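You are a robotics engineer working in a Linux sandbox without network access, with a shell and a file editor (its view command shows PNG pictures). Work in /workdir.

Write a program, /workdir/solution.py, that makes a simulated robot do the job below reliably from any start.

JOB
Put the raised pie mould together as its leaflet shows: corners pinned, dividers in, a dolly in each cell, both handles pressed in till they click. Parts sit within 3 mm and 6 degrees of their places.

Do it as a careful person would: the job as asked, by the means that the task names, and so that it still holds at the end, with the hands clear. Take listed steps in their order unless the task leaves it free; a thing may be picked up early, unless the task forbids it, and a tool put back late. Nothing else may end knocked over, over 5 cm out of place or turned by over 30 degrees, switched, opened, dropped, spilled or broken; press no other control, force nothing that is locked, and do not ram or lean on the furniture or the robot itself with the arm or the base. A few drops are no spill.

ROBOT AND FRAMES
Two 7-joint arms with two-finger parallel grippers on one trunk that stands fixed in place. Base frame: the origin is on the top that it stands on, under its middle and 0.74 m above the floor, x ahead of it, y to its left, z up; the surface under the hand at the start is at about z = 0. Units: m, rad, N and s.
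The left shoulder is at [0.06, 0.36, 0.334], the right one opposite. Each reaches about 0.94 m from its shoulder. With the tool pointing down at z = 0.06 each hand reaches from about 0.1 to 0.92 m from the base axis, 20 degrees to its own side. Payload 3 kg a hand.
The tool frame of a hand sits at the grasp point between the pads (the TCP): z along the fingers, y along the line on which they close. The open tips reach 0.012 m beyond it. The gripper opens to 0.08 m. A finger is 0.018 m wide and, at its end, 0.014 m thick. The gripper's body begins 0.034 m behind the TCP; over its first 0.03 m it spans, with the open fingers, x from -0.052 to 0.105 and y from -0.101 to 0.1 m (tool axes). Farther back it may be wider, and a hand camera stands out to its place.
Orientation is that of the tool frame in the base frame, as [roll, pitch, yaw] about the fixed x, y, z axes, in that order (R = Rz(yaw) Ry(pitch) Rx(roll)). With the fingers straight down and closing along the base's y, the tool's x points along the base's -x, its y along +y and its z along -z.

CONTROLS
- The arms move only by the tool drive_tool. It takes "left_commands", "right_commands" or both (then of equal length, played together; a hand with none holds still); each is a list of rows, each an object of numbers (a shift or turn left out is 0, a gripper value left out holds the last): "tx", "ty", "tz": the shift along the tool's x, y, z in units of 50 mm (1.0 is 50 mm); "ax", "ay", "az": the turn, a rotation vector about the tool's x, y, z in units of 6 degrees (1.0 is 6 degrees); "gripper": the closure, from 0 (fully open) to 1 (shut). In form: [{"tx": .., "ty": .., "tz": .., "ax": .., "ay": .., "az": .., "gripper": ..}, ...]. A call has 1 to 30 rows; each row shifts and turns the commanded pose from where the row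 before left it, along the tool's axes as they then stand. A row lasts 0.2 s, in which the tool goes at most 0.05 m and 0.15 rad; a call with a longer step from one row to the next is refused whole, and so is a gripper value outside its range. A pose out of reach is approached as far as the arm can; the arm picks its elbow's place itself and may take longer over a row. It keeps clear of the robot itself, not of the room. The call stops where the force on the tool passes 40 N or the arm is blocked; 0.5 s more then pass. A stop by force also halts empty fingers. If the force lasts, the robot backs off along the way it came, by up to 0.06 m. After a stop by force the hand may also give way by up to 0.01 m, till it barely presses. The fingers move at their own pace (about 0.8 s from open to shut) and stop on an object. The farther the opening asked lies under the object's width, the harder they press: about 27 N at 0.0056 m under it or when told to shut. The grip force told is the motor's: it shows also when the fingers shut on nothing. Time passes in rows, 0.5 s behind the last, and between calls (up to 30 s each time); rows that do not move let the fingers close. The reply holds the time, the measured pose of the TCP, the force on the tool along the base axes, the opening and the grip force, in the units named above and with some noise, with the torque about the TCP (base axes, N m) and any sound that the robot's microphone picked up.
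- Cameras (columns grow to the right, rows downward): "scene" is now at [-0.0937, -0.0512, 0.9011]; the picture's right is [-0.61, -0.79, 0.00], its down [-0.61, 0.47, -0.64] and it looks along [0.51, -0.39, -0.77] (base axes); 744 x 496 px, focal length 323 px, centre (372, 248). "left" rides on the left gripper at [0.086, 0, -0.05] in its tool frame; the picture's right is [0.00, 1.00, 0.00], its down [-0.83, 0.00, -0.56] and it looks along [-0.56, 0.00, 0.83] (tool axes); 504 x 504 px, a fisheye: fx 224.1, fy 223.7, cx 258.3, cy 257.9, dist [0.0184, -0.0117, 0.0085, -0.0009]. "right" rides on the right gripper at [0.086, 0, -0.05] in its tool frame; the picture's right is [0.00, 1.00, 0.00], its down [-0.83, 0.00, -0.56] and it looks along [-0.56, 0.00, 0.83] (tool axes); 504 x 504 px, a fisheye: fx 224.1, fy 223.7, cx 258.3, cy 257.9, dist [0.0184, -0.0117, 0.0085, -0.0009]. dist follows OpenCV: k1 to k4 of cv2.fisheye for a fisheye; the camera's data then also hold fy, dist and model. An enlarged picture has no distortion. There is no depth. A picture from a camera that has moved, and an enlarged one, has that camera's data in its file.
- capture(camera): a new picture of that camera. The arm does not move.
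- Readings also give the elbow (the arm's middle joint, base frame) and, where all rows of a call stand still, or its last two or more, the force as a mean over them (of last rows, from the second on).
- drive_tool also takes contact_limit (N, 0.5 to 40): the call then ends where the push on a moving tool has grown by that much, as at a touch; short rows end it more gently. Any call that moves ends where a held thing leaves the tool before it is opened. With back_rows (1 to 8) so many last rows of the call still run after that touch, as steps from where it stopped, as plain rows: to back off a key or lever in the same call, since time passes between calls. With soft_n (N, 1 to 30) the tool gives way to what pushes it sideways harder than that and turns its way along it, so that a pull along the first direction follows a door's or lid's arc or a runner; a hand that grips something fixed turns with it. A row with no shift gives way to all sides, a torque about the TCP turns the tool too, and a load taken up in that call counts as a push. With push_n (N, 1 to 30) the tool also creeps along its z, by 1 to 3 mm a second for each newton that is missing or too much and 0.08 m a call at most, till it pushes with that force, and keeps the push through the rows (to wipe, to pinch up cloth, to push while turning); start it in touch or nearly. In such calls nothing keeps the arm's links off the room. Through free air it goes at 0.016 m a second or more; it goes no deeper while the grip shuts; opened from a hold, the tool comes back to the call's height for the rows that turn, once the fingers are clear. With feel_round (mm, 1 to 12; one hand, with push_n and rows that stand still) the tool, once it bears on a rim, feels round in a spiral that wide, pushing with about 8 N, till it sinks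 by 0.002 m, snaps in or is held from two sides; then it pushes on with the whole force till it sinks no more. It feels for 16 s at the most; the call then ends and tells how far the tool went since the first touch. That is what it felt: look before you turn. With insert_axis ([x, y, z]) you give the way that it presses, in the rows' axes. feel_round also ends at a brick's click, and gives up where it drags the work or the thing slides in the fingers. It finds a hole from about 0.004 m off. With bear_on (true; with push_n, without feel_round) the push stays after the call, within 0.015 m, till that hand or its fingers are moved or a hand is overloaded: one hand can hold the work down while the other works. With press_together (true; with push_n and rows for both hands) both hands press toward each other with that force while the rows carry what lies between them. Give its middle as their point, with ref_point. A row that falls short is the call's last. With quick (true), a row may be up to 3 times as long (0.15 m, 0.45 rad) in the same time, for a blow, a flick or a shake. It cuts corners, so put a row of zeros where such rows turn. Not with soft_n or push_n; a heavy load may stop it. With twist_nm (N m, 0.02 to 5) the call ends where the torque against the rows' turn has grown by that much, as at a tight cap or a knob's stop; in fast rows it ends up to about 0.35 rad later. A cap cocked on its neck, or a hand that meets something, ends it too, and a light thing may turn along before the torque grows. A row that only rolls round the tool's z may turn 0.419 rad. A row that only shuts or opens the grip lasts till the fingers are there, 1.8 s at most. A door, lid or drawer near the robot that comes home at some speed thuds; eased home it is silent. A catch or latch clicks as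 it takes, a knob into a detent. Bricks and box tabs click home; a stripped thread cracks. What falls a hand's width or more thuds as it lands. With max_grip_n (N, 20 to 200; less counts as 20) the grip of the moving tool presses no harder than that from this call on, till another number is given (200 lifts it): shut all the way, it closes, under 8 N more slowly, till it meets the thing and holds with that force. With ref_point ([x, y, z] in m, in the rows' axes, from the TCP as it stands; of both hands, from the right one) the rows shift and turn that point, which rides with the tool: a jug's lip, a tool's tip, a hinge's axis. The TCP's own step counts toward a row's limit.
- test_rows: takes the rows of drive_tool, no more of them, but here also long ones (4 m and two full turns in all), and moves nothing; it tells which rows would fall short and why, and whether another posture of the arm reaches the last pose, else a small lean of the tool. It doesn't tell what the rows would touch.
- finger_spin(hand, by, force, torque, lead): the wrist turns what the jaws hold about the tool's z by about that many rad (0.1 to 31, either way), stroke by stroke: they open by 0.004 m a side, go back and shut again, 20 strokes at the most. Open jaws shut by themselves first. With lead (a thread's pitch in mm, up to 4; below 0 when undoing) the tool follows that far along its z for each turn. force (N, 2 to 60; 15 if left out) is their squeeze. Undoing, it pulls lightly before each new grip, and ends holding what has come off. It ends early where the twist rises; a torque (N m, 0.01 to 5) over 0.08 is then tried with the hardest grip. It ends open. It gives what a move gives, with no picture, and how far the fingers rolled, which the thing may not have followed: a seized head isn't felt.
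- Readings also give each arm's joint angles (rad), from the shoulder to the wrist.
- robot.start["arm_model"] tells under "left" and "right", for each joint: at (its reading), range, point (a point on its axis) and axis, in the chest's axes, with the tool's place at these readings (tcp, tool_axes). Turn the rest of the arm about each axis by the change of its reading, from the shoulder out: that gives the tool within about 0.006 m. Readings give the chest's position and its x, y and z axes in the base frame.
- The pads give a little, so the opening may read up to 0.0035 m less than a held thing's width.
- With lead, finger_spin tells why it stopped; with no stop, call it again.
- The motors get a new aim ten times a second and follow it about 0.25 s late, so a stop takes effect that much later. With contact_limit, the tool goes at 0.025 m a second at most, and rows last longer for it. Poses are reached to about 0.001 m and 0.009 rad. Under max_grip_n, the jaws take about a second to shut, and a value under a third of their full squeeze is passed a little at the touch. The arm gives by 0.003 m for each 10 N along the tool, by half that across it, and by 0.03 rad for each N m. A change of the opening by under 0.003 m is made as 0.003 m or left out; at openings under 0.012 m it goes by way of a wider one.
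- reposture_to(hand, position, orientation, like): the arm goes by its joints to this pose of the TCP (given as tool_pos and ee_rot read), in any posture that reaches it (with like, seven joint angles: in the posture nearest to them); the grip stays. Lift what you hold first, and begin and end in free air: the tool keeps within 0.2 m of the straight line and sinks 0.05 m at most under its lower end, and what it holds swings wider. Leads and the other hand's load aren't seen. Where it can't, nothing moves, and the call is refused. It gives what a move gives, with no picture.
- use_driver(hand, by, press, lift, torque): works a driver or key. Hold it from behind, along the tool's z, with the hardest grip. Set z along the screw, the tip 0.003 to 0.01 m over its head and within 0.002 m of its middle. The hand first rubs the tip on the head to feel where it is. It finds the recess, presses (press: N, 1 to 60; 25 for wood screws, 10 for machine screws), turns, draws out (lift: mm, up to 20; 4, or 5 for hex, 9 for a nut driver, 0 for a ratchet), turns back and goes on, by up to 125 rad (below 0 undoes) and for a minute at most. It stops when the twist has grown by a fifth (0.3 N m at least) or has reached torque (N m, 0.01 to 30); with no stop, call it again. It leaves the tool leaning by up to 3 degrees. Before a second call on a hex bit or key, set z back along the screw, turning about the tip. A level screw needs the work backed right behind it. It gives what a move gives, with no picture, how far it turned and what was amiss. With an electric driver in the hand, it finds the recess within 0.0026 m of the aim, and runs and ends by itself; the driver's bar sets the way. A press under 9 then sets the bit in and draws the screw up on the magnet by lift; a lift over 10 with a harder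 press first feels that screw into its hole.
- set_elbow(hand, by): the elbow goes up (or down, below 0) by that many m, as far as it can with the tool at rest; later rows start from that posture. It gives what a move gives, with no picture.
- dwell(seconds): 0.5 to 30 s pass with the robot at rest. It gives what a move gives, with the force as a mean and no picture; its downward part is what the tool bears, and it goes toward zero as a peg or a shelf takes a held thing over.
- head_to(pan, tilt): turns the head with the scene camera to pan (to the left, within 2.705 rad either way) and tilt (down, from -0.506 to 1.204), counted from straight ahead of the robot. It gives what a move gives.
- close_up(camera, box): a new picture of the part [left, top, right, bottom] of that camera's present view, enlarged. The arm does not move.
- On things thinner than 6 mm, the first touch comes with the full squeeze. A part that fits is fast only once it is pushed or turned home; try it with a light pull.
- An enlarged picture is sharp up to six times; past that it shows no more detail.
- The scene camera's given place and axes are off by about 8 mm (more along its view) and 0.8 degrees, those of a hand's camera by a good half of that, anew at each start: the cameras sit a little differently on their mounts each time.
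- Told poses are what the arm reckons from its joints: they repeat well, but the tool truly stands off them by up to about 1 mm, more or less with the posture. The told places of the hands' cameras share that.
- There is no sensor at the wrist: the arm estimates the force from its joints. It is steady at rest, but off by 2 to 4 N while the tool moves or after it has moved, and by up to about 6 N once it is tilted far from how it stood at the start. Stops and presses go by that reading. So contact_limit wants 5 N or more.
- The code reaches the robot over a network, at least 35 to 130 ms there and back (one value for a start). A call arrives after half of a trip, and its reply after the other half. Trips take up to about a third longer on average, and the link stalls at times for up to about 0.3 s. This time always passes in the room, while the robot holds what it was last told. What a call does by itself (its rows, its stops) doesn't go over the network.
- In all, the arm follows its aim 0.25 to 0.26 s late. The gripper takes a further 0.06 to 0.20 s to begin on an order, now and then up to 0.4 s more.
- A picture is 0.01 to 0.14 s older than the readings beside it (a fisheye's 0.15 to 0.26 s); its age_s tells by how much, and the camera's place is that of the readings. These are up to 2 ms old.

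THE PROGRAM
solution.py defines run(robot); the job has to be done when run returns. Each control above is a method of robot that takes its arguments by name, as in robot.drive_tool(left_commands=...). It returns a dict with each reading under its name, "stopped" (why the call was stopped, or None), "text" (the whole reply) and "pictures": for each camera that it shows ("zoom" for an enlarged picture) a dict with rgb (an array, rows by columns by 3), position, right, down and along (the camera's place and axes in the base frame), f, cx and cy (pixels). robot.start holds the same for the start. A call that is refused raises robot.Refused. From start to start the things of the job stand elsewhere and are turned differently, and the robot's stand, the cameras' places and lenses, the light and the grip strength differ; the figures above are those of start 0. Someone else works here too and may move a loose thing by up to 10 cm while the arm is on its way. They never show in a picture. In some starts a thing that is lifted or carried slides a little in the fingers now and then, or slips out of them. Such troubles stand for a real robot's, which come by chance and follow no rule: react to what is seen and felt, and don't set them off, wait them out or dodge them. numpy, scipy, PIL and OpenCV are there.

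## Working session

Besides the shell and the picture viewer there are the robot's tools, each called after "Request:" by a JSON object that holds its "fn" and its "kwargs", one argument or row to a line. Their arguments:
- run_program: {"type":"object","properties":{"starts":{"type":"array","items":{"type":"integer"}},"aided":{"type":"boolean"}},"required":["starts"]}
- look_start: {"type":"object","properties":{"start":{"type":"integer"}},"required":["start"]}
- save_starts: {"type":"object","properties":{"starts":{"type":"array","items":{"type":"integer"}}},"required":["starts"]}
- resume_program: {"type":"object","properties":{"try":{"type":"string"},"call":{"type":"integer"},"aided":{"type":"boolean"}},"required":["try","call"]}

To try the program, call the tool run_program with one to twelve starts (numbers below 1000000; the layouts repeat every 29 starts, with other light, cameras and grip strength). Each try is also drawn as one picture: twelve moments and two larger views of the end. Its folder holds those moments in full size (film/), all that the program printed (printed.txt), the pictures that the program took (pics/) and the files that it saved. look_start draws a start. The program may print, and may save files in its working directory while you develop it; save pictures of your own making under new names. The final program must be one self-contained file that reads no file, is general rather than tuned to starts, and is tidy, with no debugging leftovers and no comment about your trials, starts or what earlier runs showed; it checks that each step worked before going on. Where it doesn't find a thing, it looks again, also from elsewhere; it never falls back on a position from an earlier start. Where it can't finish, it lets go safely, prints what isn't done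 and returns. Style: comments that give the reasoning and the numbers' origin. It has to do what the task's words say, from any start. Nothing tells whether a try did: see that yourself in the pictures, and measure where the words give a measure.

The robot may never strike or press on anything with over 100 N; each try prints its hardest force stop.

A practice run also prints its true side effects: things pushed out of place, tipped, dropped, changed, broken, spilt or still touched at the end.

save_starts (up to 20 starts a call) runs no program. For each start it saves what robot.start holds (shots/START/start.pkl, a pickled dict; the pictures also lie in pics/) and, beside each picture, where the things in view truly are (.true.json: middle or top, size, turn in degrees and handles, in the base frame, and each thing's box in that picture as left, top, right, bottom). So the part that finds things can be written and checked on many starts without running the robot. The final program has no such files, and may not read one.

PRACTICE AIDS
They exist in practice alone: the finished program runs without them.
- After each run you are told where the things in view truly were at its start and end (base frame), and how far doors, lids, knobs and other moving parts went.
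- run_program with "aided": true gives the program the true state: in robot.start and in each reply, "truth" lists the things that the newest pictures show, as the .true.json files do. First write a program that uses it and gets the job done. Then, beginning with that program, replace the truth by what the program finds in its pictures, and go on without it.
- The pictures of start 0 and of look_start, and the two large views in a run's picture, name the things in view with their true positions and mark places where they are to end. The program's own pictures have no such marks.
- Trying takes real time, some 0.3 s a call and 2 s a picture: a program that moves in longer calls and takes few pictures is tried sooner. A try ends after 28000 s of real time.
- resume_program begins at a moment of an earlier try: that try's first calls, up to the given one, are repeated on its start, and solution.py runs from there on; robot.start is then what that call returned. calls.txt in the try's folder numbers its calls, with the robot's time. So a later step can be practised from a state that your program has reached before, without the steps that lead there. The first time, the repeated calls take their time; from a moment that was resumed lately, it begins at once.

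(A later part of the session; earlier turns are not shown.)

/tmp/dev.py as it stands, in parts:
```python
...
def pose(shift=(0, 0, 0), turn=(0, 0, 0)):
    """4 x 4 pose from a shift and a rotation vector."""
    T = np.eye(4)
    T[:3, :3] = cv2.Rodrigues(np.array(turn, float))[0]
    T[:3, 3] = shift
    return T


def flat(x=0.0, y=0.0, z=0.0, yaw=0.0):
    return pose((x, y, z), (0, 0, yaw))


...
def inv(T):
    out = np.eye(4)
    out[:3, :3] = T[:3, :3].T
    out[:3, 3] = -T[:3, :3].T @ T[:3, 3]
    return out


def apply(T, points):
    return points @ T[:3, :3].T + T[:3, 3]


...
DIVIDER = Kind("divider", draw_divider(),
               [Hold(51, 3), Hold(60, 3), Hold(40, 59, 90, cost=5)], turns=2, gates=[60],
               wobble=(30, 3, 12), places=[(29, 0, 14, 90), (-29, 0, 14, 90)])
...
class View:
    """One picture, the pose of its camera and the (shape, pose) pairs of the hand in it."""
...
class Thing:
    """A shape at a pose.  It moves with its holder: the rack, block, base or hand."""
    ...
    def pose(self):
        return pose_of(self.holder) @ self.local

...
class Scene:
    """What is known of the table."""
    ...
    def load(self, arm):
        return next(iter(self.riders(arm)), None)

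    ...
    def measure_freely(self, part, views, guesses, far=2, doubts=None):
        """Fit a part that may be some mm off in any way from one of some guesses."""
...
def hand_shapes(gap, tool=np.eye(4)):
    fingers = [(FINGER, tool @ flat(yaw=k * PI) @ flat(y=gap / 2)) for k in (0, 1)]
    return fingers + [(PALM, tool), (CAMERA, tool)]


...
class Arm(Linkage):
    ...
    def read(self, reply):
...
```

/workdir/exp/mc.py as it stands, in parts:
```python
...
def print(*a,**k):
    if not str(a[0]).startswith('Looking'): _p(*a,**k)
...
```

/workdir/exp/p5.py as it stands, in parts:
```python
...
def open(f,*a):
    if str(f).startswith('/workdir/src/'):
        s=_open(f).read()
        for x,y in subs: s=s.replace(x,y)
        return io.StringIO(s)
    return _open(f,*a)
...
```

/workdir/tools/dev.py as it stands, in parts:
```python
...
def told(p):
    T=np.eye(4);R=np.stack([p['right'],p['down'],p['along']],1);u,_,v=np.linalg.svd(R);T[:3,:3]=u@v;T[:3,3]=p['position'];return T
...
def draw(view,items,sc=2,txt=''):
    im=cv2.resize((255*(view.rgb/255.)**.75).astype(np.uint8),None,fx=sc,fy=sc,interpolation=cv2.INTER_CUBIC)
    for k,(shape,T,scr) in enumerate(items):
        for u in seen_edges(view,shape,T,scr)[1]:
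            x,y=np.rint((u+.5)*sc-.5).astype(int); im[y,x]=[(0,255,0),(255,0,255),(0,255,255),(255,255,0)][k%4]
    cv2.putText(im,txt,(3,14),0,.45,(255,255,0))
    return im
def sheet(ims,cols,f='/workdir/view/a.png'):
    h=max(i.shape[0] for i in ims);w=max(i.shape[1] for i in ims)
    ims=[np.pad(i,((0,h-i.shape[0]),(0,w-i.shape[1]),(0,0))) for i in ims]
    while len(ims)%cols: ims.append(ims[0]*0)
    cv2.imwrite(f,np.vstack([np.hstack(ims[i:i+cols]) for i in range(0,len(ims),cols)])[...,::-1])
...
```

```bash
cd /workdir && cat src/e_stray.py; grep -h "HOLD" runs/*/printed.txt | cut -c1-170 | tail -120; nproc
```

```text
# ----------------------------------------------------------------------- fallen parts

SIDES = unit(RNG.normal(size=(400, 3)))  # directions from which a part may be seen


@functools.cache
def outlines(shape):
    """For each of the SIDES: 40 points on the edges seen from it, their directions and length."""
    rows = []
    for side in SIDES:
        eye = shape.middle() + 0.25 * side
        points = shape.edges_from(eye)
        length = np.cumsum(~shape.hides(eye, points, -0.1 * MM) * norm(np.cross(shape.along, side)))
        pick = np.searchsorted(length, np.linspace(0, length[-1], 42)[1:-1])
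        rows.append((points[pick] - shape.middle(), shape.along[pick], length[-1]))
    return [np.array(column, np.float32) for column in zip(*rows)]


def changed(view, before):
    """Pixels at or near a change of colour since a picture from the same pose (to 2 px)."""
    new, old = (cv2.GaussianBlur(v.log, (0, 0), 0.8) for v in (view, before))
    new -= np.median((new - old)[40:300, 100:400], (0, 1))
    near = np.ones((5, 5))
    beyond = np.maximum(new - cv2.dilate(old, near), cv2.erode(old, near) - new).max(2)
    return np.clip(cv2.dilate(beyond, np.ones((7, 7))) / 0.04 - 1, 0, 1)


def pixel_size(view):
    """Of a pixel on the table, a little to the side of the camera."""
    return 1.1 * view.camera[2, 3] / view.data["f"]


def strange_edges(scene, view):
    """The edges in a picture that no known thing explains: twice their heading, complex."""
    rows, columns = np.gradient(cv2.GaussianBlur(view.log, (0, 0), 0.8), axis=(0, 1))
    doubled = ((rows - 1j * columns) ** 2).mean(2)
    strength = abs(doubled)
    weight = strength / (cv2.dilate(strength, np.ones((5, 5))) + 1e-12)
    weight *= view.shows(np.dstack(np.indices(weight.shape)[::-1]))  # round a fisheye is only grain
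    for before in scene.first_views:
        if view.fisheye and abs(before.camera - view.camera).max() < 0.02:
            weight *= changed(view, before)
    radius = max(round(1.5 * MM / pixel_size(view)), 2)
    for thing in scene.present():
        T = inv(view.camera) @ thing.pose
        for uv in seen_edges(view, thing.shape, T, scene.screens(view, thing))[1]:
            cv2.circle(weight, np.rint(uv).astype(int), radius, 0, -1)
    for shape, T in view.hand[:2]:
        uv = view.pixels(apply(T, shape.corners())).clip(-9999, 9999)
        cv2.fillConvexPoly(weight, cv2.convexHull(uv.astype(np.int32)), 0)
    return doubled / (strength + 0.025 ** 2) * weight


def tinted(view, grey, least, most):
    """1 for the pixels whose brightness and warmth lie within bounds."""
    image = cv2.GaussianBlur(view.log, (0, 0), 0.8) - grey
    tint = np.dstack([image.mean(2), image[..., 0] - image[..., 2]])
    return np.all((tint > least) & (tint < most), 2).astype(np.float32)


def sampled(field, uv):
    """A field's values at the nearest pixels; 0 outside of the picture."""
    u, v = np.rint(uv + 1).clip(0, np.array(field.shape[::-1]) + 1).astype(int).T
    return np.pad(field, 1)[v, u].T


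class Hunt:
    """Searches pictures for a part in any pose: many guesses, of which the best breed."""

    def __init__(self, scene, part, views):
        self.scene, self.part, self.views = scene, part, views
        self.edges = [strange_edges(scene, view) for view in views]
        grey = scene.first_views[0].grey()
        self.tints = [tinted(view, grey, *COLOURS[part.kind]) for view in views]
        low, high = max(part.shape.boxes, key=lambda box: np.prod(box[1] - box[0]))
        self.core = low + (high - low) * np.array(list(itertools.product((0.25, 0.75), repeat=3)))

    def colour(self, turns, middles, blur=0):
        """Share of the main body that has the part's colour in the pictures."""
        points = (self.core - self.part.shape.middle()) @ turns.swapaxes(1, 2) + middles[:, None]
        share = 0
        for view, tint in zip(self.views, self.tints):
            tint = cv2.dilate(tint, np.ones((2 * round(blur / pixel_size(view) / 2) + 1,) * 2))
            share += sampled(tint, view.pixels(apply(inv(view.camera), points))).mean(1)
        # Upright steel mirrors what lies round it, and may then have any colour.
        mirrors = 0.5 * (1 - turns[:, 2, 1] ** 2) * (self.part.kind in (SHORT, LONG))
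        return np.maximum(share / len(self.views), mirrors)

    def doubts(self, fit):
        """Whether a fit cannot be the part, though it has found edges."""
        T, scene = fit.pose, self.scene
        turn, middle = T[None, :3, :3], apply(T, self.part.shape.middle())[None]
        # A middling fit may live on the edges of known things; a true one has some of its own.
        own_edges = fit.support > 0.55 or self.outline(turn, middle, MM)[0] > 0.12 * len(self.views)
        on_the_table = middle[0, 0] < scene.back and middle[0, 1] < scene.left + 0.05
        likely = own_edges and on_the_table and self.colour(turn, middle)[0] > 0.4
        return not (likely and scene.could_rest(self.part, T) or scene.seat_at(self.part, T))

    def score(self, turns, middles, blur):
        colour = self.colour(turns, middles, blur)
        return self.outline(turns, middles, blur) * np.sqrt(colour + 0.01)

    def outline(self, turns, middles, blur):
        """Length of the drawn edges that lie along strange ones, less a share for the rest."""
        points, along, length = outlines(self.part.shape)
        total = np.zeros(len(turns))
        for view, edges in zip(self.views, self.edges):
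            width = max(blur / pixel_size(view), 1)
            field = gaussian_filter(edges, width) * width  # about 1 on a lone edge
            field /= np.maximum(abs(field), 1)
            R = (view.camera[:3, :3].T @ turns).astype(np.float32)
            P = apply(inv(view.camera), middles).astype(np.float32)[:, None]
            side = ((-P @ R)[:, 0] @ SIDES.T.astype(np.float32)).argmax(1)
            P = points[side] @ R.swapaxes(1, 2) + P
            uv = view.pixels(P)
            run = (view.pixels(P + MM * along[side] @ R.swapaxes(1, 2)) - uv) @ [1, 1j] + 1e-9
            match = (sampled(field, uv) * run.conj() / run).real.mean(1)
            total += (match - 0.1) * length[side] / length.max()
        return np.maximum(total, 0)

    def guesses(self, spots, count):
        """Poses at the spots: lying on any side on what is there, or leaning on something."""
        shape = self.part.shape
        half = np.ptp(shape.corners(), axis=0) / 2
        leaning = RNG.random(count) < 0.4
        axis = RNG.choice(3, count, p=half ** -2 / (half ** -2).sum())  # broad sides down, mostly
        axis[leaning & (RNG.random(count) < 0.3)] = 2                   # caught as it fell
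        angles = np.array([(0, PI / 2, 0), (PI / 2, 0, 0), (0, 0, 0)])[axis]
        turns = Rotation.from_euler("xyz", np.c_[PI * RNG.integers(2, size=count), np.zeros(count),
                                                 RNG.uniform(-PI, PI, count)])
        tilts = Rotation.from_rotvec(RNG.normal(0, 0.4, (count, 3)) * leaning[:, None])
        turns = (tilts * turns * Rotation.from_rotvec(angles)).as_matrix()
        middles = spots[RNG.integers(len(spots), size=count)]
        middles[leaning, 2] *= RNG.random(leaning.sum())
        middles[:, 2] += abs(turns[:, 2]) @ half
        return turns, middles

    def best(self, spots, count):
        """The likeliest poses near the spots on the table, the best first."""
        spots = np.c_[spots, self.scene.ground(np.c_[spots, np.zeros(len(spots))])]
        busy, size = 0, norm(np.ptp(self.part.shape.corners(), axis=0))
        for view, edges, tint in zip(self.views, self.edges, self.tints):
            edges = edges * cv2.dilate(tint, np.ones((5, 5)))  # only those that bound its colour
            uv = view.pixels(apply(inv(view.camera), spots + (0, 0, 0.01)))
            crowd = cv2.GaussianBlur(abs(edges), (0, 0), size / 4 / pixel_size(view))
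            busy = busy + np.sqrt(map_coordinates(crowd, uv.T[::-1], order=0))
        spots = spots[np.argsort(-busy)[:3000]]
        turns, middles = self.guesses(spots, count)
        for blur in np.array([4, 4, 3, 3, 2, 2, 1.5, 1, 1]) * MM:
            pieces = np.array_split(np.arange(len(turns)), len(turns) // 13000 + 1)
            score = np.concatenate([self.score(turns[i], middles[i], blur) for i in pieces])
            kept = self.distinct(turns, middles, score, 1.5 * blur, 200)
            parents = np.tile(kept, 40)
            shake = RNG.normal(size=(len(parents), 6)) * RNG.uniform(0, blur, (len(parents), 1))
            shake[:len(kept)] = 0
            twists = Rotation.from_rotvec(shake[:, 3:] * (6, 6, 2) / size)
            turns = twists.as_matrix() @ turns[parents]
            middles, score = middles[parents] + shake[:, :3], score[kept]
        poses = np.tile(np.eye(4), (len(score), 1, 1))
        poses[:, :3, :3], poses[:, :3, 3] = turns[:len(score)], middles[:len(score)]
        kept = self.distinct(turns, middles, score, 0.008, 4)
        note('   hunt', self.part.name, score[kept].round(2), middles[kept[0]])
        return list(poses[kept] @ pose(-self.part.shape.middle()))

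    def close_in(self, guess):
        """The best fit near a guess; a middling one may be a wrong pose at the right spot."""
        part, fits = self.part, []
        spots = apply(guess, part.shape.middle())[:2] + RNG.normal(0, 0.015, (3000, 2))
        while not fits or len(fits) < 3 and 0.25 < fits[-1].support < 0.55:
            guesses = [fits[-1].pose if fits else guess] + self.best(spots, 60000)
            fits.append(self.scene.measure_freely(part, self.views, guesses, 2, self.doubts))
        return max(fits, key=lambda fit: fit.evidence)

    def distinct(self, turns, middles, score, spacing, count):
        """The best guesses, leaving out those that fill nearly the same box as a better one."""
        order = np.argsort(-score)[:3000]
        half = np.ptp(self.part.shape.corners(), axis=0) / 2
        if not self.part.kind.turns:
            half[:2] = 0
        kept = []
        while len(order) and len(kept) < count:
            kept.append(order[0])
            sines = np.sqrt(abs(1 - (turns[order] * turns[order[0]]).sum(1) ** 2))
            reversed_ = turns[order, :, 2] @ turns[order[0], :, 2] < 0
            away = norm(middles[order] - middles[order[0]])
            away += np.minimum((sines * half).max(1) / 2 + reversed_, 0.01)
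            order = order[away > spacing]
        return np.array(kept)


def suspects(scene, part, top):
    """Yield poses in which a lost part seems to show in the pictures from above."""
    last = part.pose
    seats = scene.seats(part) + [(scene.base, T) for T in scene.open_places(part.kind)]
    fits = []
    for T in [last] + [holder.pose @ T for holder, T in seats]:
        if scene.could_rest(part, T):
            part.put(T, None)
            fits.append(scene.measure(part, top.nearest(T), part.kind.play))
    part.put(last, None)
    fits.sort(key=lambda fit: -fit.support)
    yield from (fit.pose for fit in fits[:2] if fit.support > (LIKELY if part.not_at else 0.3))
    hunt = Hunt(scene, part, top.views)
    spots = RNG.uniform((-0.05, scene.side, 0.001), (scene.back, scene.left, 0.001), (30000, 3))
    solid = [(LEAFLET, thing.pose) for thing in scene.things if thing.shape is LEAFLET]
    spots = spots[Boxes.of(solid + [(MAST, np.eye(4))]).to_points(spots) > 0]
    spots = spots[norm(spots - FOOT[:3, 3]) > 0.07]
    while True:
        for spot in part.not_at:
            spots = spots[norm((spots - spot)[:, :2]) > 0.04]
        yield hunt.best(spots[:, :2], 100000)[0]
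2
```

```bash
cd /workdir && grep -h "HOLD" runs/*/log.txt | wc -l; for f in $(grep -l "HOLD" runs/*/log.txt); do grep -H "HOLD" $f | sed 's/  */ /g; s/runs.//; s/.log.txt//' | cut -c1-170; done | tail -110
```

```text
659
058_start198:[107] HOLD handle [-1.414 3.221 -1.935] [ 0.008 -0.154 0. ] 0.78 138 same 0.77 128
058_start198:[111] HOLD handle [-1.663 0.584 1.091] [ 0.015 -0.001 0.022] 0.17 103 same 0.37 115
058_start198:[114] HOLD handle [-1.01 0.161 2.122] [-0.051 0.004 -0.002] 0.56 70 same 0.28 11
058_start198:[115] HOLD handle [-0.616 0.122 0.021] [0.047 0.047 0.02 ] 0.57 72 same 0.38 35
058_start198:[118] HOLD handle [-0.465 -0.161 -1.281] [0.017 0.011 0.018] 0.62 129 same 0.51 102
058_start203:[87] HOLD dolly [ 0.548 0.301 -0.002] [ 0.003 0.009 -0.002] 0.77 147 same 0.74 136
058_start203:[91] HOLD dolly [ 0.647 0.474 -0.306] [ 0.002 0.009 -0.004] 0.78 139 same 0.73 131
058_start203:[94] HOLD dolly [ 0.336 -0.352 0.546] [-0.001 -0.021 -0.014] 0.42 123 same 0.41 89
058_start203:[95] HOLD dolly [-0.998 -0.346 1.021] [-0.004 0.02 -0.007] 0.51 125 same 0.49 90
058_start203:[98] HOLD dolly [-0.022 -0.506 0.623] [ 0.001 -0.004 -0.004] 0.55 123 same 0.52 114
058_start204:[61] HOLD divider [-0.864 0.168 0.698] [-0.01 0.006 -0.001] 0.87 166 same 0.82 152
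058_start204:[65] HOLD divider [-0.628 0.757 1.462] [-0.009 0.008 0.001] 0.89 168 same 0.84 156
058_start204:[68] HOLD divider [-6.111 0.777 -6.943] [-0.025 -0.227 -0.025] 0.49 169 same 0.61 154
058_start204:[69] HOLD divider [-4.161 0.287 -6.176] [-0.016 -0.179 -0.009] 0.45 159 same 0.58 146
058_start204:[72] HOLD divider [-0.821 0.362 0.486] [-0.001 -0.008 -0.002] 0.76 156 same 0.70 149
058_start205:[43] HOLD pin [ 0.923 -0.022 -0.286] [-0.006 -0.005 -0.001] 0.69 117 same 0.65 108
059_start215:[112] HOLD handle [ 1.405 -0.272 0.089] [-0.001 -0.019 -0.013] 0.81 119 same 0.73 93
060_start211:[10] HOLD handle [-4.424 -0.823 0.76 ] [-0.008 -0.093 -0.014] 0.79 131 same 0.21 42
061_start211:[10] HOLD handle [-3.996 0.261 3.279] [-0.046 0.05 -0.069] 0.81 129 same 0.66 53
062_start221:[82] HOLD divider [-2.593 -0.139 1.115] [ 0.002 0.025 -0.004] 0.89 216 same 0.51 89
062_start221:[86] HOLD divider [0.405 0.178 0.003] [-0.001 -0.002 -0.005] 0.79 190 same 0.77 180
062_start221:[89] HOLD divider [-0.315 0.062 0.03 ] [0.002 0.01 0.003] 0.87 195 same 0.83 188
062_start221:[90] HOLD divider [ 0.337 0.391 -1.315] [-0.004 0.013 -0.001] 0.59 154 same 0.56 142
062_start221:[93] HOLD divider [-0.063 0.274 -0.44 ] [-0.004 0.007 0.002] 0.78 134 same 0.68 130
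062_start222:[106] HOLD handle [-0.705 1.081 -0.439] [-0.002 0.01 0.002] 0.78 110 same 0.66 108
062_start223:[47] HOLD long wall [-1.582 1.704 0.576] [-0.081 -0.005 0.015] 0.68 304 same 0.27 19
062_start223:[51] HOLD long wall [-0.773 -0.08 1.593] [ 0.025 -0.036 -0.007] 0.70 308 same 0.51 185
062_start223:[54] HOLD long wall [-0.185 0.738 -0.63 ] [-0.005 -0.002 -0.001] 0.46 100 same 0.46 102
062_start223:[55] HOLD long wall [-0.433 -0.154 -0.333] [ 0.001 -0.003 -0.002] 0.42 144 same 0.44 147
062_start223:[58] HOLD long wall [ 0.069 0.608 -0.085] [-0.006 0.011 -0.004] 0.58 183 same 0.55 159
062_start226:[69] HOLD divider [-0.639 0.695 1.632] [-0. -0. 0.008] 0.83 213 same 0.82 203
062_start226:[73] HOLD divider [-0.52 -0.245 1.614] [0.002 0.003 0.005] 0.83 205 same 0.80 201
062_start226:[76] HOLD divider [-1.164 -0.255 -0.834] [ 0.001 -0.002 -0.001] 0.79 213 same 0.78 211
062_start226:[77] HOLD divider [-1.225 0.179 -0.937] [-0.012 0.009 -0.017] 0.85 233 same 0.81 217
062_start226:[80] HOLD divider [-0.734 0.7 0.218] [-0.006 0.016 -0.004] 0.65 141 same 0.63 134
062_start226:[95] HOLD dolly [ 0.72 -2.139 1.113] [0.062 0.019 0.074] 0.41 96 same 0.39 85
063_start218:[28] HOLD dolly [0.336 1.207 0.026] [-0.009 -0. -0.019] 0.65 136 same 0.45 108
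063_start218:[32] HOLD dolly [-0.248 -0.23 -0.133] [-0.003 0.002 0.009] 0.63 134 same 0.52 120
063_start218:[35] HOLD dolly [-0.511 0.211 -0.191] [-0.01 0.01 -0.007] 0.63 145 same 0.57 121
063_start218:[36] HOLD dolly [ 0.532 -0.259 -0.128] [0.003 0.001 0.004] 0.62 140 same 0.62 139
063_start218:[39] HOLD dolly [0.583 1.931 1.384] [-0.012 -0.001 -0.012] 0.40 91 same 0.38 71
063_start218:[50] HOLD dolly [-0.117 0.149 -0.398] [ 0.005 -0.015 -0.011] 0.46 124 same 0.32 71
063_start218:[51] HOLD dolly [-0.042 -0.307 -0.572] [ 0.019 -0.009 0.014] 0.43 95 same 0.43 94
063_start218:[54] HOLD dolly [-0.727 0.209 -0.463] [-0.004 0.005 0.001] 0.84 158 same 0.81 153
063_start218:[55] HOLD dolly [-1.256 0.29 -0.247] [-0.001 0.003 -0.002] 0.81 147 same 0.81 143
063_start218:[58] HOLD dolly [-0.297 0.625 2.671] [-0.005 0.008 -0.012] 0.62 134 same 0.53 104
063_start218:[69] HOLD dolly [ 0.171 0.104 -0.261] [-0.008 -0.021 -0.009] 0.45 109 same 0.33 76
063_start218:[70] HOLD dolly [ 0.888 -0.256 0.79 ] [ 0.011 -0.009 0.014] 0.48 103 same 0.46 101
063_start218:[73] HOLD dolly [ 0.529 -0.285 0.166] [ 0.009 -0.004 0.007] 0.71 184 same 0.67 175
063_start218:[74] HOLD dolly [ 0.087 -0.155 -0.034] [ 0.005 -0.005 -0.001] 0.72 159 same 0.70 157
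063_start218:[77] HOLD dolly [-0.728 1.189 2.315] [-0. 0.005 -0.008] 0.54 127 same 0.45 109
063_start218:[88] HOLD dolly [ 0.001 -0.66 0.02 ] [ 0.012 -0.03 0.003] 0.46 121 same 0.30 66
063_start218:[89] HOLD dolly [-0.007 0.751 -0.157] [-0.012 -0.002 -0.009] 0.50 117 same 0.50 117
063_start218:[92] HOLD dolly [-0.134 0.027 0.404] [ 0.007 -0.006 -0.01 ] 0.73 129 same 0.71 142
063_start218:[93] HOLD dolly [0.447 0.226 0.789] [-0.003 0.001 -0.009] 0.76 171 same 0.77 170
063_start218:[96] HOLD dolly [-0.016 0.92 3.824] [-0.015 -0.009 -0.013] 0.59 115 same 0.40 42
063_start218:[107] HOLD dolly [ 0.047 -0.063 0.419] [ 0.005 -0.005 0.002] 0.60 146 same 0.58 139
063_start218:[108] HOLD dolly [-0.162 0.186 0.471] [0.005 0.005 0.006] 0.55 144 same 0.62 149
063_start218:[111] HOLD dolly [-0.798 -0.338 -0.269] [ 0.004 -0.002 0.004] 0.61 125 same 0.66 133
063_start218:[112] HOLD dolly [-0.532 0.332 -0.718] [-0.001 0.005 -0.005] 0.78 172 same 0.77 167
063_start218:[115] HOLD dolly [-0.483 1.003 2.576] [-0.003 -0.007 -0.005] 0.60 122 same 0.54 108
063_start218:[126] HOLD dolly [-0.453 0.586 0.407] [ 0.002 -0.01 0.001] 0.61 151 same 0.51 131
063_start218:[127] HOLD dolly [-0.092 1.357 0.196] [ 0.001 -0.015 0.002] 0.57 141 same 0.43 109
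063_start218:[130] HOLD dolly [-0.639 0.208 0.316] [ 0.007 -0.01 -0.001] 0.89 163 same 0.56 116
063_start218:[131] HOLD dolly [-0.5 -0.103 0.172] [0.001 0.001 0.01 ] 0.74 139 same 0.70 114
063_start218:[134] HOLD dolly [-0.415 0.901 1.491] [ 0.001 0. -0.001] 0.47 108 same 0.48 107
063_start218:[145] HOLD dolly [-1.47 0.254 0.962] [ 0.02 -0.008 0.001] 0.61 144 same 0.35 57
063_start218:[146] HOLD dolly [-0.237 0.439 -0.249] [-0.002 0.002 0.001] 0.63 143 same 0.62 144
063_start218:[149] HOLD dolly [-0.039 0.173 0.387] [-0.001 0.004 -0.002] 0.73 168 same 0.74 167
063_start218:[150] HOLD dolly [-0.373 -0.064 0.273] [-0.002 0.004 0.002] 0.83 195 same 0.83 192
063_start218:[153] HOLD dolly [-0.737 0.424 1.683] [0.018 0.001 0.007] 0.61 146 same 0.47 70
063_start218:[164] HOLD dolly [-0.125 -0.202 -0.612] [-0.003 -0.028 -0.003] 0.48 119 same 0.38 77
063_start218:[165] HOLD dolly [ 0.161 0.07 -0.333] [ 0.001 -0.011 -0.006] 0.47 110 same 0.44 100
063_start218:[168] HOLD dolly [-0.449 0.293 0.104] [ 0.004 -0.004 0.009] 0.78 167 same 0.76 161
063_start218:[169] HOLD dolly [-0.066 0.73 -0.118] [-0.001 -0.007 -0.007] 0.79 170 same 0.76 162
063_start218:[172] HOLD dolly [0.117 0.506 2.255] [-0.012 0.003 0.002] 0.49 100 same 0.38 47
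063_start218:[183] HOLD dolly [0.228 0.153 0.566] [ 0.015 -0.027 -0.013] 0.45 124 same 0.39 59
063_start218:[184] HOLD dolly [-0.044 -0.276 -0.03 ] [-0.004 -0.001 -0.003] 0.39 92 same 0.39 92
063_start218:[187] HOLD dolly [-0.389 0.267 -0.277] [ 0.003 -0.007 -0.014] 0.72 151 same 0.67 133
063_start218:[188] HOLD dolly [-0.624 0.39 -0.845] [ 0.007 -0.012 0.001] 0.80 169 same 0.72 151
063_start218:[191] HOLD dolly [-0.615 1.025 3.131] [-0. 0.014 -0.001] 0.53 112 same 0.48 84
063_start218:[203] HOLD dolly [ 0.193 -0.968 0.465] [ 0.031 -0.017 0.018] 0.50 122 same 0.41 56
063_start218:[204] HOLD dolly [-0.12 0.061 0.732] [-0.001 0.005 0.004] 0.54 133 same 0.52 129
063_start218:[207] HOLD dolly [-0.601 -0.144 -0.234] [ 0.005 -0.003 0.001] 0.75 153 same 0.73 158
063_start218:[208] HOLD dolly [-0.678 0.299 -0.657] [ 0.006 -0.002 0.001] 0.76 169 same 0.75 168
063_start218:[211] HOLD dolly [0.669 1.324 2.883] [-0.012 -0.014 -0.004] 0.51 125 same 0.31 32
063_start218:[222] HOLD dolly [0.071 0.221 0.364] [ 0.008 -0.024 0.001] 0.45 123 same 0.31 81
063_start218:[223] HOLD dolly [ 0.344 -0.216 -0.269] [ 0.005 -0.021 -0.008] 0.49 101 same 0.38 70
063_start218:[226] HOLD dolly [-0.456 -0.118 -0.378] [-0.001 -0.022 -0.002] 0.80 159 same 0.58 113
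063_start218:[227] HOLD dolly [-0.078 0.109 0.117] [ 0.004 -0.001 0.002] 0.80 161 same 0.80 161
063_start218:[230] HOLD dolly [0.841 1.268 2.742] [-0.008 0.006 -0.004] 0.51 115 same 0.22 3
063_start218:[241] HOLD dolly [ 0.147 0.458 -0.181] [ 0.006 -0.022 -0.013] 0.42 109 same 0.32 67
063_start218:[242] HOLD dolly [ 0.232 0.265 -0.026] [-0.004 -0.015 0.005] 0.51 117 same 0.46 105
063_start218:[245] HOLD dolly [-0.146 1.981 -1.974] [-0.009 -0.04 -0.048] 0.67 130 same 0.67 118
063_start218:[246] HOLD dolly [ 0.121 -0.258 -0.526] [ 0.005 0. -0.006] 0.69 121 same 0.69 120
063_start218:[249] HOLD dolly [-0.483 1.54 3.425] [-0.011 0.011 -0.004] 0.54 112 same 0.40 63
063_start218:[261] HOLD dolly [-0.78 -0.117 0.53 ] [-0.001 0.002 0.01 ] 0.63 126 same 0.59 128
063_start218:[262] HOLD dolly [-0.058 0.179 0.585] [-0.001 0.005 0.005] 0.67 143 same 0.67 142
063_start218:[265] HOLD dolly [-0.21 0.163 1.135] [0.002 0.02 0.001] 0.52 139 same 0.51 103
063_start218:[266] HOLD dolly [-1.193 0.581 0.42 ] [0.004 0.01 0.018] 0.54 121 same 0.52 106
063_start218:[269] HOLD dolly [-0.281 -0.86 2.197] [ 0.013 -0.019 0.003] 0.54 114 same 0.45 80
065_start237:[24] HOLD short wall [ 0.274 1.142 -0.436] [0.006 0.011 0.031] 0.51 146 same 0.28 51
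065_start237:[28] HOLD short wall [0.219 0.262 0.405] [-0.002 -0.005 -0.004] 0.50 143 same 0.49 136
065_start237:[31] HOLD short wall [-0.911 -0.323 0.259] [0.012 0.007 0.001] 0.63 155 same 0.56 139
065_start237:[32] HOLD short wall [-0.732 -0.016 0.079] [0.013 0.007 0. ] 0.61 151 same 0.58 136
065_start237:[35] HOLD short wall [ 0.271 -0.314 -0.027] [-0.005 0.01 -0.012] 0.60 148 same 0.55 131
065_start237:[36] HOLD short wall [0.302 0.441 0.17 ] [0.002 0.004 0.003] 0.63 160 same 0.62 156
065_start237:[39] HOLD short wall [ 1.846 -0.718 -0.202] [-0.001 -0.005 0.006] 0.62 137 same 0.64 115
065_start237:[40] HOLD short wall [-3.631 0.753 0.734] [-0.002 -0.008 0. ] 0.52 104 same 0.36 77
065_start237:[43] HOLD short wall [-0.519 0.081 1.012] [0.003 0.003 0.002] 0.68 139 same 0.62 138
```

```bash
cd /workdir && cat > exp/sw1.py <<'EOF'
exec(open('/workdir/tools/dev.py').read())
import json
note=lambda *a:None
D='/workdir/runs/067_start246/pics/'
def pic(n):
    f=glob.glob(D+'%03d_*.json'%n)
    f=[x for x in f if 'scene' not in x and ('left' not in x or n>0)][0]
    p=json.load(open(f));p['rgb']=cv2.imread(f[:-4]+'png')[...,::-1].copy();return p
print(sorted(glob.glob(D+'0[01]*.png')))
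M=np.eye(4);M[:3,:3]=np.array([[0,1,0],[-.83,0,-.56],[-.56,0,.83]]).T;u,_,v=np.linalg.svd(M[:3,:3]);M[:3,:3]=u@v;M[:3,3]=.086,0,-.05
ims=[]
for n,m in (312,None),(325,328),(345,None),(352,355),(371,None),(377,380):
    p=pic(n);C=told(p);tl=C@inv(M)
    v=View(p,C,hand_shapes(.057,inv(M))[:3])
    sc=Scene();part=Thing('divider',DIVIDER.shape,kind=DIVIDER);sc.things=[part]
    # part z along -tool y, pinch at x=+-28,z=28; flat on the table at swing 0
    best=None
    for sw in np.arange(-1.8,1.81,.15):
        L=np.eye(4);L[:3,:3]=np.array([[1,0,0],[0,0,1],[0,-1,0]]).T
        T=tl@flat(z=.010)@pose(turn=sw*Y)@L@flat(x=-.028,z=-.028)
        f=sc.measure_freely(part,[v],[T,tl@flat(x=.006)@inv(tl)@T,tl@flat(x=-.006)@inv(tl)@T])
        if not best or f.evidence>best.evidence: best=f
    L=inv(tl)@best.pose
    print(n,'sup %.2f ev %d'%(best.support,best.evidence),'normal in tool',L[:3,1],'swing',np.degrees(np.arctan2(L[0,1],L[2,1])).round(),'pinch',apply(inv(L),np.array([0,0,.01]))*1000)
    ims.append(draw(v,[(DIVIDER.shape,inv(C)@best.pose,v.hand)],1,str(n)))
    if m:
        q=pic(m);C2=told(q);t2=C2@inv(M);G=inv(best.pose)@t2
        print('   left closes along (part frame)',G[:3,1],'points',G[:3,2],'tcp+45',apply(G,np.array([0,0,.045]))*1000)
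        v2=View(q,C2,[]);ims.append(draw(v2,[(DIVIDER.shape,inv(C2)@best.pose,[])],1,str(m)))
p=pic(305);tl=told(p)@inv(M);print('at pick: up in tool',tl[2,:3],np.degrees(np.arctan2(-tl[2,0],-tl[2,2])))
sheet(ims,3)
EOF
python exp/sw1.py
```

```text
['/workdir/runs/067_start246/pics/000_left.png', '/workdir/runs/067_start246/pics/000_right.png', '/workdir/runs/067_start246/pics/000_scene.png', '/workdir/runs/067_start246/pics/006_right.png', '/workdir/runs/067_start246/pics/008_right.png', '/workdir/runs/067_start246/pics/009_zoom.png', '/workdir/runs/067_start246/pics/010_right.png', '/workdir/runs/067_start246/pics/012_right.png', '/workdir/runs/067_start246/pics/015_right.png', '/workdir/runs/067_start246/pics/019_zoom.png']
312 sup 0.76 ev 137 normal in tool [0.762 0.099 0.64 ] swing 50.0 pinch [32.452  4.33  24.704]
325 sup 0.69 ev 147 normal in tool [0.908 0.124 0.401] swing 66.0 pinch [30.629  5.679 25.208]
   left closes along (part frame) [-0.429 -0.9   -0.078] points [ 0.731 -0.397  0.555] tcp+45 [ 18.834 -20.07   29.83 ]
345 sup 0.74 ev 164 normal in tool [0.89  0.169 0.424] swing 65.0 pinch [31.946  5.112 25.497]
352 sup 0.68 ev 147 normal in tool [0.888 0.167 0.429] swing 64.0 pinch [32.008  4.925 25.45 ]
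   left closes along (part frame) [-0.455 -0.881 -0.13 ] points [ 0.701 -0.444  0.558] tcp+45 [ 19.938 -19.968  28.149]
371 sup 0.73 ev 160 normal in tool [0.841 0.179 0.51 ] swing 59.0 pinch [32.059  4.378 25.603]
377 sup 0.66 ev 168 normal in tool [0.841 0.177 0.511] swing 59.0 pinch [31.635  4.206 25.281]
   left closes along (part frame) [0.538 0.831 0.141] points [ 0.818 -0.555  0.153] tcp+45 [ 15.19  -21.616  36.039]
at pick: up in tool [-0.011 -0.004 -1.   ] 0.6178452762492302
```

```bash
cd /workdir && for f in $(grep -l "HOLD" runs/*/log.txt); do d=$(dirname $f); [ -f $d/shots.pkl ] && echo -n "$(basename $d):$(grep -c HOLD $f) "; done; echo; grep -h "taker sees" runs/0[3-6]*/log.txt | awk '{s=$NF; b=int(s*10)/10; c[b]++} END{for(k in c) print k,c[k]}' | sort; echo; for f in runs/0[3-6]*/log.txt; do grep -H -E "taker sees|TROUBLE|HOLD|PASS" $f | awk '/taker sees/ && $NF<0.3 {print prev; print; getline; print; getline; print} {prev=$0}' | sed 's/  */ /g; s/runs.//; s/.log.txt//' | cut -c1-150; done | tail -90
```

```text
032_start125:2 033_start95:2 034_start125:3 035_start129:10 035_start134:2 035_start135:3 036_start131:5 037_start127:6 038_start96:5 043_start142:5 043_start148:12 044_start140:29 044_start143:21 044_start146:20 045_start156:5 047_start155:5 048_start168:1 048_start170:5 048_start172:10 048_start173:7 048_start175:9 049_start176:5 049_start177:20 049_start178:22 049_start179:42 049_start180:5 049_start181:12 050_start192:220 058_start198:6 058_start203:5 058_start204:5 058_start205:1 059_start215:1 060_start211:1 061_start211:1 062_start221:5 062_start222:1 062_start223:5 062_start226:6 063_start218:65 065_start237:9 
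0 2
0.1 17
0.2 27
0.3 26
0.4 94
0.5 109
0.6 95
0.7 52
0.8 18

050_start192:[204] taker sees [-0.068 -0.57 2.198] 0.20960500269219226
050_start192:[204] TROUBLE the right hand met the handle too early
050_start192:[210] HOLD handle [ 1.308 -0.069 -3.401] [-0.115 0.296 -0.046] 0.20 42 same 0.26 15
050_start192:[211] taker sees [ 0.043 -0.509 1.933] 0.20488193493397172
050_start192:[212] taker sees [ 0.772 -0.456 0.202] 0.1853212766966048
050_start192:[212] TROUBLE the right hand met the handle too early
050_start192:[218] HOLD handle [ 2.149 -0.073 -0.246] [-0.076 0.307 -0.069] 0.25 39 same 0.33 24
050_start192:[219] taker sees [0.701 0.821 2.141] 0.20647338487750835
050_start192:[220] taker sees [ 1.613 0.013 -0.506] 0.20934959696422792
050_start192:[220] TROUBLE the right hand met the handle too early
050_start192:[256] HOLD handle [ 2.087 -3.985 -0.262] [-0.002 0.314 0.002] 0.32 186 same 0.34 113
050_start192:[257] taker sees [-0.538 -0.021 2.445] 0.26513833044491963
050_start192:[258] taker sees [0.764 0.075 0.242] 0.24573814484997858
050_start192:[258] TROUBLE the left hand met the handle too early
050_start192:[270] taker sees [1.009 0.517 0.844] 0.453235249100087
050_start192:[271] taker sees [ 0.226 -0.104 -3.321] 0.27959373465589654
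050_start192:[271] TROUBLE the right hand met the handle too early
050_start192:[276] HOLD handle [ 1.068 -5.34 -4.403] [-0.119 -0.368 -0.105] 0.13 6 same 0.15 -22
050_start192:[278] taker sees [ 1.177 -0.656 1.827] 0.4018986147110829
050_start192:[279] taker sees [ 0.344 -0.436 -4.745] 0.27220546740790885
050_start192:[279] TROUBLE the right hand met the handle too early
050_start192:[284] HOLD handle [-0.475 -1.387 13.544] [-0.038 -0.002 0.097] 0.21 1 same 0.15 -24
050_start192:[286] taker sees [ 0.503 -1.054 -0.055] 0.43678407077966924
050_start192:[287] taker sees [ 0.05 -0.125 -0.22 ] 0.2948008112583682
050_start192:[287] TROUBLE the right hand met the handle too early
050_start192:[304] HOLD handle [-0.263 -0.136 -0.824] [-0.005 -0.024 0.007] 0.37 126 same 0.48 76
050_start192:[379] taker sees [-2.517 -0.96 -1.826] 0.40708616175355844
050_start192:[380] taker sees [2.515 6.136 1.914] 0.18461648262692656
050_start192:[381] HOLD handle [-0.094 -0.396 2.562] [-0.053 0.268 -0.006] 0.10 13 same 0.25 -19
050_start192:[381] PASS right 6.658933247771683 0.016 [0. 0. 0.032] [ 0.199 -0. -0.98 ] False
050_start192:[383] taker sees [ 4.168 2.813 -0.615] 0.4108087130753594
050_start192:[384] taker sees [-8.4 -9.231 1.778] 0.20416974949356062
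050_start192:[384] TROUBLE the right hand met the handle too early
050_start192:[389] HOLD handle [ 1.619 2.386 21.064] [-0.054 0.078 0.036] 0.08 72 same 0.25 -17
050_start192:[447] taker sees [-2.616 -0.188 2.807] 0.4983533420625252
050_start192:[448] taker sees [ 2.769 -2.914 -1.907] 0.2749360015390194
050_start192:[449] HOLD handle [-4.91 -6.531 -4.34 ] [ 0.015 -0.46 -0.067] 0.24 28 same 0.18 -27
050_start192:[449] PASS right 5.779677441975852 0.016 [0. 0. 0.024] [-0.199 0. -0.98 ] False
050_start192:[451] taker sees [-3.359 -0.817 -4.233] 0.4034305503132024
050_start192:[452] taker sees [5.409 1.196 9.825] 0.24192046875015427
050_start192:[452] TROUBLE the right hand met the handle too early
050_start192:[457] HOLD handle [-0.952 2.298 16.048] [0.077 0.058 0.015] 0.21 52 same 0.19 -18
050_start192:[523] HOLD handle [-0.124 -6.282 1.787] [-0.015 0.255 -0.284] 0.01 14 same 0.18 -12
050_start192:[524] taker sees [ 1.28 -2.818 1.277] 0.24589549763951732
050_start192:[525] taker sees [-1.264 -2.628 -0.324] 0.22634125019916357
050_start192:[525] TROUBLE the left hand met the handle too early
050_start192:[532] HOLD handle [-0.276 -5.467 1.477] [-0.047 0.267 -0.42 ] 0.01 16 same 0.19 -8
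050_start192:[533] taker sees [-3.896 -1.774 -1.425] 0.19332080574111374
050_start192:[534] taker sees [-1.084 -2.08 -0.262] 0.21116686675198804
050_start192:[534] TROUBLE the left hand met the handle too early
050_start192:[541] HOLD handle [-1.387 -4.389 -0.453] [ 0.395 0.165 -0.038] 0.00 6 same 0.20 -14
050_start192:[542] taker sees [-2.25 -2.411 -0.982] 0.2004529082954665
050_start192:[543] taker sees [-1.038 -2.473 -0.123] 0.19101663044416628
050_start192:[543] TROUBLE the left hand met the handle too early
050_start192:[550] HOLD handle [-2.474 1.875 7.642] [-0.252 0.132 0.198] 0.12 0 same 0.17 -16
050_start192:[551] taker sees [2.602 0.982 1.345] 0.061600318162403724
050_start192:[552] taker sees [1.059 1.801 2.043] 0.05503222459224819
050_start192:[552] TROUBLE the left hand met the handle too early
050_start192:[559] HOLD handle [-0.181 -5.771 7.492] [ 0.051 0.312 -0.151] -0.00 12 same 0.19 -12
050_start192:[560] taker sees [-0.253 -1.559 -3.855] 0.2308714299194085
050_start192:[561] taker sees [-2.237 -1.161 -1.146] 0.2028806134409452
050_start192:[561] TROUBLE the left hand met the handle too early
050_start192:[568] HOLD handle [1.201 5.317 4.014] [-0.168 0.293 0.103] 0.03 0 same 0.14 -21
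050_start192:[569] taker sees [-3.072 -2.821 -2.156] 0.16277373071597395
050_start192:[570] taker sees [-0.037 -3.344 0.78 ] 0.16602269042512088
050_start192:[570] TROUBLE the left hand met the handle too early
050_start192:[577] HOLD handle [-3.975 -4.514 0.737] [-0.235 0.1 0.284] 0.31 14 same 0.19 -16
050_start192:[578] taker sees [ 0.522 -2.484 -1.55 ] 0.1710282433707251
050_start192:[579] taker sees [-3.193 -1.893 0.393] 0.1854387320803351
050_start192:[579] TROUBLE the left hand met the handle too early
050_start192:[586] HOLD handle [ 2.973 2.481 -0.783] [-0.072 -0.009 -0.215] 0.00 10 same 0.18 -14
050_start192:[587] taker sees [-1.938 -0.794 -0.483] 0.22973000207515565
050_start192:[588] taker sees [ 1.79 -1.512 -2.125] 0.18215450896605778
050_start192:[589] HOLD handle [-2.408 -2.682 1.885] [ 0.147 -0.38 -0.091] -0.00 9 same 0.10 -67
050_start192:[595] HOLD handle [-2.546 -1.472 -2.137] [-0.003 -0.347 0.016] 0.00 2 same 0.23 -9
050_start192:[596] taker sees [ 1.95 -5.16 2.709] 0.14038042330391753
050_start192:[597] taker sees [ 2.323 -5.206 2.82 ] 0.1449086084408081
050_start192:[597] TROUBLE the right hand met the handle too early
050_start192:[667] HOLD handle [ 1.648 0.356 -2.721] [0.156 0.081 0.049] 0.23 4 same 0.26 -7
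050_start192:[668] taker sees [1.312 0.873 0.573] 0.2297802778830111
050_start192:[669] taker sees [-0.731 1.166 1.422] 0.22824165496880033
050_start192:[670] HOLD handle [1.752 0.415 1.414] [-0.028 -0.452 0.069] 0.18 -21 same 0.18 -35
050_start192:[671] HOLD handle [1.386 0.445 1.035] [-0.018 -0.426 0.078] 0.14 -35 same 0.16 -39
050_start192:[672] taker sees [-0.891 4.034 -0.411] 0.208671581935566
050_start192:[673] taker sees [-1.236 3.839 0.473] 0.18979567367866546
050_start192:[673] TROUBLE the right hand met the handle too early
050_start192:[679] HOLD handle [1.11 0.392 1.997] [-0.019 -0.421 0.087] 0.24 0 same 0.16 -17
050_start192:[680] taker sees [ 0.896 -2.225 0.679] 0.1874286190786976
050_start192:[681] taker sees [ 0.453 -1.031 0.832] 0.19827565717960066
050_start192:[682] HOLD handle [-1.868 12.133 4.136] [-0.145 -0.176 0.054] 0.22 -7 same 0.20 -10
```

```bash
cd /workdir && sed -n 1,80p src/g_plan.py; grep -n "def draw_finger" -A25 src/c_parts.py; cat tools/ed.py
```

```text
# -------------------------------------------------------------------------- planning

ARM_ROOM = 0.014   # the balls stand for the arm to within about 6 mm
HAND_ROOM = 0.002  # straight above a measured part the hand keeps its line to 1 mm
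LIFT = 0.13        # takes a part well over the tallest thing, a dolly in its cell (103 mm)

# Leans of the hand, best first.  A slight one shows the camera a part's lower end, a strong
# one reaches nearer to the arm's foot or keeps the hand off a wall.
LEANS = (0.2, 0.1, 0.0, 0.3, -0.1, 0.45, -0.2, 0.6, -0.35, 0.8, -0.5, 1.0, -0.7, 1.15, 1.3)


def strain(room, q):
    """How unwelcome postures are: near a joint's end or near anything; inf if too near."""
    free, joints = room.for_arm(room.arm.chain(q)), joint_room(q)
    cost = (np.maximum(0.06 - free, 0) / 0.03) ** 2 + (np.maximum(0.3 - joints, 0) / 0.2) ** 2
    for posture in room.arm.shunned:
        cost += 5 * (abs(q - posture).max(1) < 0.4)
    return np.where((free > ARM_ROOM) & (joints > JOINT_ROOM), cost, np.inf)


def backed(T, by):
    """A tool pose drawn back: straight up, or as steeply as slanting pads allow."""
    closing = T[:3, 1]
    return pose(by * unit(Z - closing * closing[2] * (abs(closing[2]) > 0.15))) @ T


def drawn(T, by):
    """A tool pose drawn back along the fingers."""
    return T @ flat(z=-by)


def descents(room, T, least, back=backed):
    """Postures, at least `least` back from T, from which the tool goes straight to it."""
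    found = [np.zeros((0, 8))]
    free = room.for_hand(np.array([back(T, z) for z in np.linspace(0, LIFT, 16)])).min()
    q = room.arm.postures(T) if free > HAND_ROOM else []
    cost = np.zeros(len(q))
    for z in np.linspace(0, LIFT, 5):
        if not len(q):
            break
        before, q = q, room.arm.follow(q, back(T, z))
        # Near a singular posture the elbow swings far, or flips, in a short move of the tool.
        swing = abs(q - before).max(1) / 0.4
        flip = 0.45 / np.hypot(np.sin(q[:, 1]), np.cos(q[:, 2]))
        cost = np.maximum(cost, strain(room, q) + swing ** 4 + flip ** 4)
        q, cost = q[cost < 9], cost[cost < 9]
        if z >= least:
            found.append(np.c_[q, cost + 10 * (LIFT - z) + (0.002 / free) ** 2])
    found = np.vstack(found)
    return found[:, :7], found[:, 7]


@functools.cache
def grips(kind):
    """(cost, tool on the part, width between the pads) of every grip, the handiest first."""
    part, body = Boxes.of([(kind.shape, np.eye(4))]), Boxes.of(hand_shapes(0)[2:])
    found = []
    for (rank, lean), hold in itertools.product(enumerate(LEANS), kind.holds):
        corner = 10.3 * np.cos(lean) + 8.9 * abs(np.sin(lean))  # of a fingertip, below the TCP
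        hand = (pose((hold.shift * MM, 0, 0), (hold.slant, 0, 0))
                @ in_mm(0, 0, corner - (4 if hold.slant else 0)) @ hand_down(0, lean))
        # Between the arm's foot and a near wall the hand fits within a few degrees only.
        step = 4 if hold.slant and hold.cost and abs(lean) < 0.33 else 22.5
        for yaw in np.arange(0, 360, step if hold.heading is None else 180) + (hold.heading or 0):
            grip = in_mm(0, 0, hold.floor, yaw) @ hand
            if part.to_boxes(body, grip[None])[0] > 0.004:
                cost = 0.15 * (rank + hold.floor - kind.holds[0].floor)
                cost += hold.cost + 0.1 * abs(hold.shift) + 3 * abs(hold.slant)
                found.append((cost, grip, hold.width * MM))
    return sorted(found, key=lambda row: row[0])


TAKE_PLAY, PUT_PLAY = 0.010, 0.007  # opening beyond the part's width


def fingertip(T):
    """Middle of the lower edge of the shut fingertips."""
    return min(apply(T, np.array([(-9, 0, 11.5), (9, 0, 11.5)]) * MM), key=lambda P: P[2])


125:def draw_finger():
126-    """In the tool's frame, with its pad's face at y = 0."""
127-    s = Shape()
128-    s.block((-8.9, 8.9), (0, 14.3), (-5.2, 10.3))
129-    slant = np.linspace((8.9, 8.15, 15.5, -5.2), (10, 18.1, 26.6, -24), 3)
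130-    for ends in (slant[:2], slant[1:]):
131-        s.solid([(k * x, y, z) for k in (-1, 1) for x, *ys, z in ends for y in ys])
132-    s.block((-10, 10), (11, 27), (-40, -25))
133-    return s
134-
135-
136-def draw_hand_edges(gap):
137-    """What the hand's camera sees of the palm and of the fingers at that opening."""
138-    s = Shape()
139-    s.line((16.2, -80, -35.15), (16.2, 80, -35.15))
140-    edges = [((8.5, 1, 9.5), (8.5, 14, 9.5)), ((8.5, 1, -5.7), (8.5, 9.5, -5.7)),
141-             ((-8.5, 1, -5.9), (-8.5, 8.5, -5.9)), ((8.5, 8.3, -5.7), (-8.5, 8.1, -5.9)),
142-             ((8.5, 9.4, -5), (8.5, 9.3, 10)), ((8.5, 14.5, -5), (8.5, 14.35, 9)),
143-             ((8.5, 7.5, -5.2), (10, 18.3, -24)), ((8.5, 15.25, -5.2), (10, 26.2, -24)),
144-             ((-8.5, 7.15, -5.2), (-9.7, 14.8, -18.4))]
145-    for ends, side in itertools.product(np.array(edges) + (0, gap / MM / 2, 0), (-1, 1)):
146-        s.line(*ends * (1, side, 1))
147-    return s
148-
149-
150-def draw_palm():
def sub(f,*pairs):
    f='/workdir/src/'+f if '/' not in f else f
    s=open(f).read()
    for a,b in zip(pairs[::2],pairs[1::2]):
        assert s.count(a)==1,(f,a,s.count(a))
        s=s.replace(a,b)
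    open(f,'w').write(s)
def between(f,a,b,new):
    f='/workdir/src/'+f;s=open(f).read();assert s.count(a)==1,(a,s.count(a));i=s.index(a);j=s.index(b,i) if b else len(s)
    open(f,'w').write(s[:i]+new+s[j:])
```

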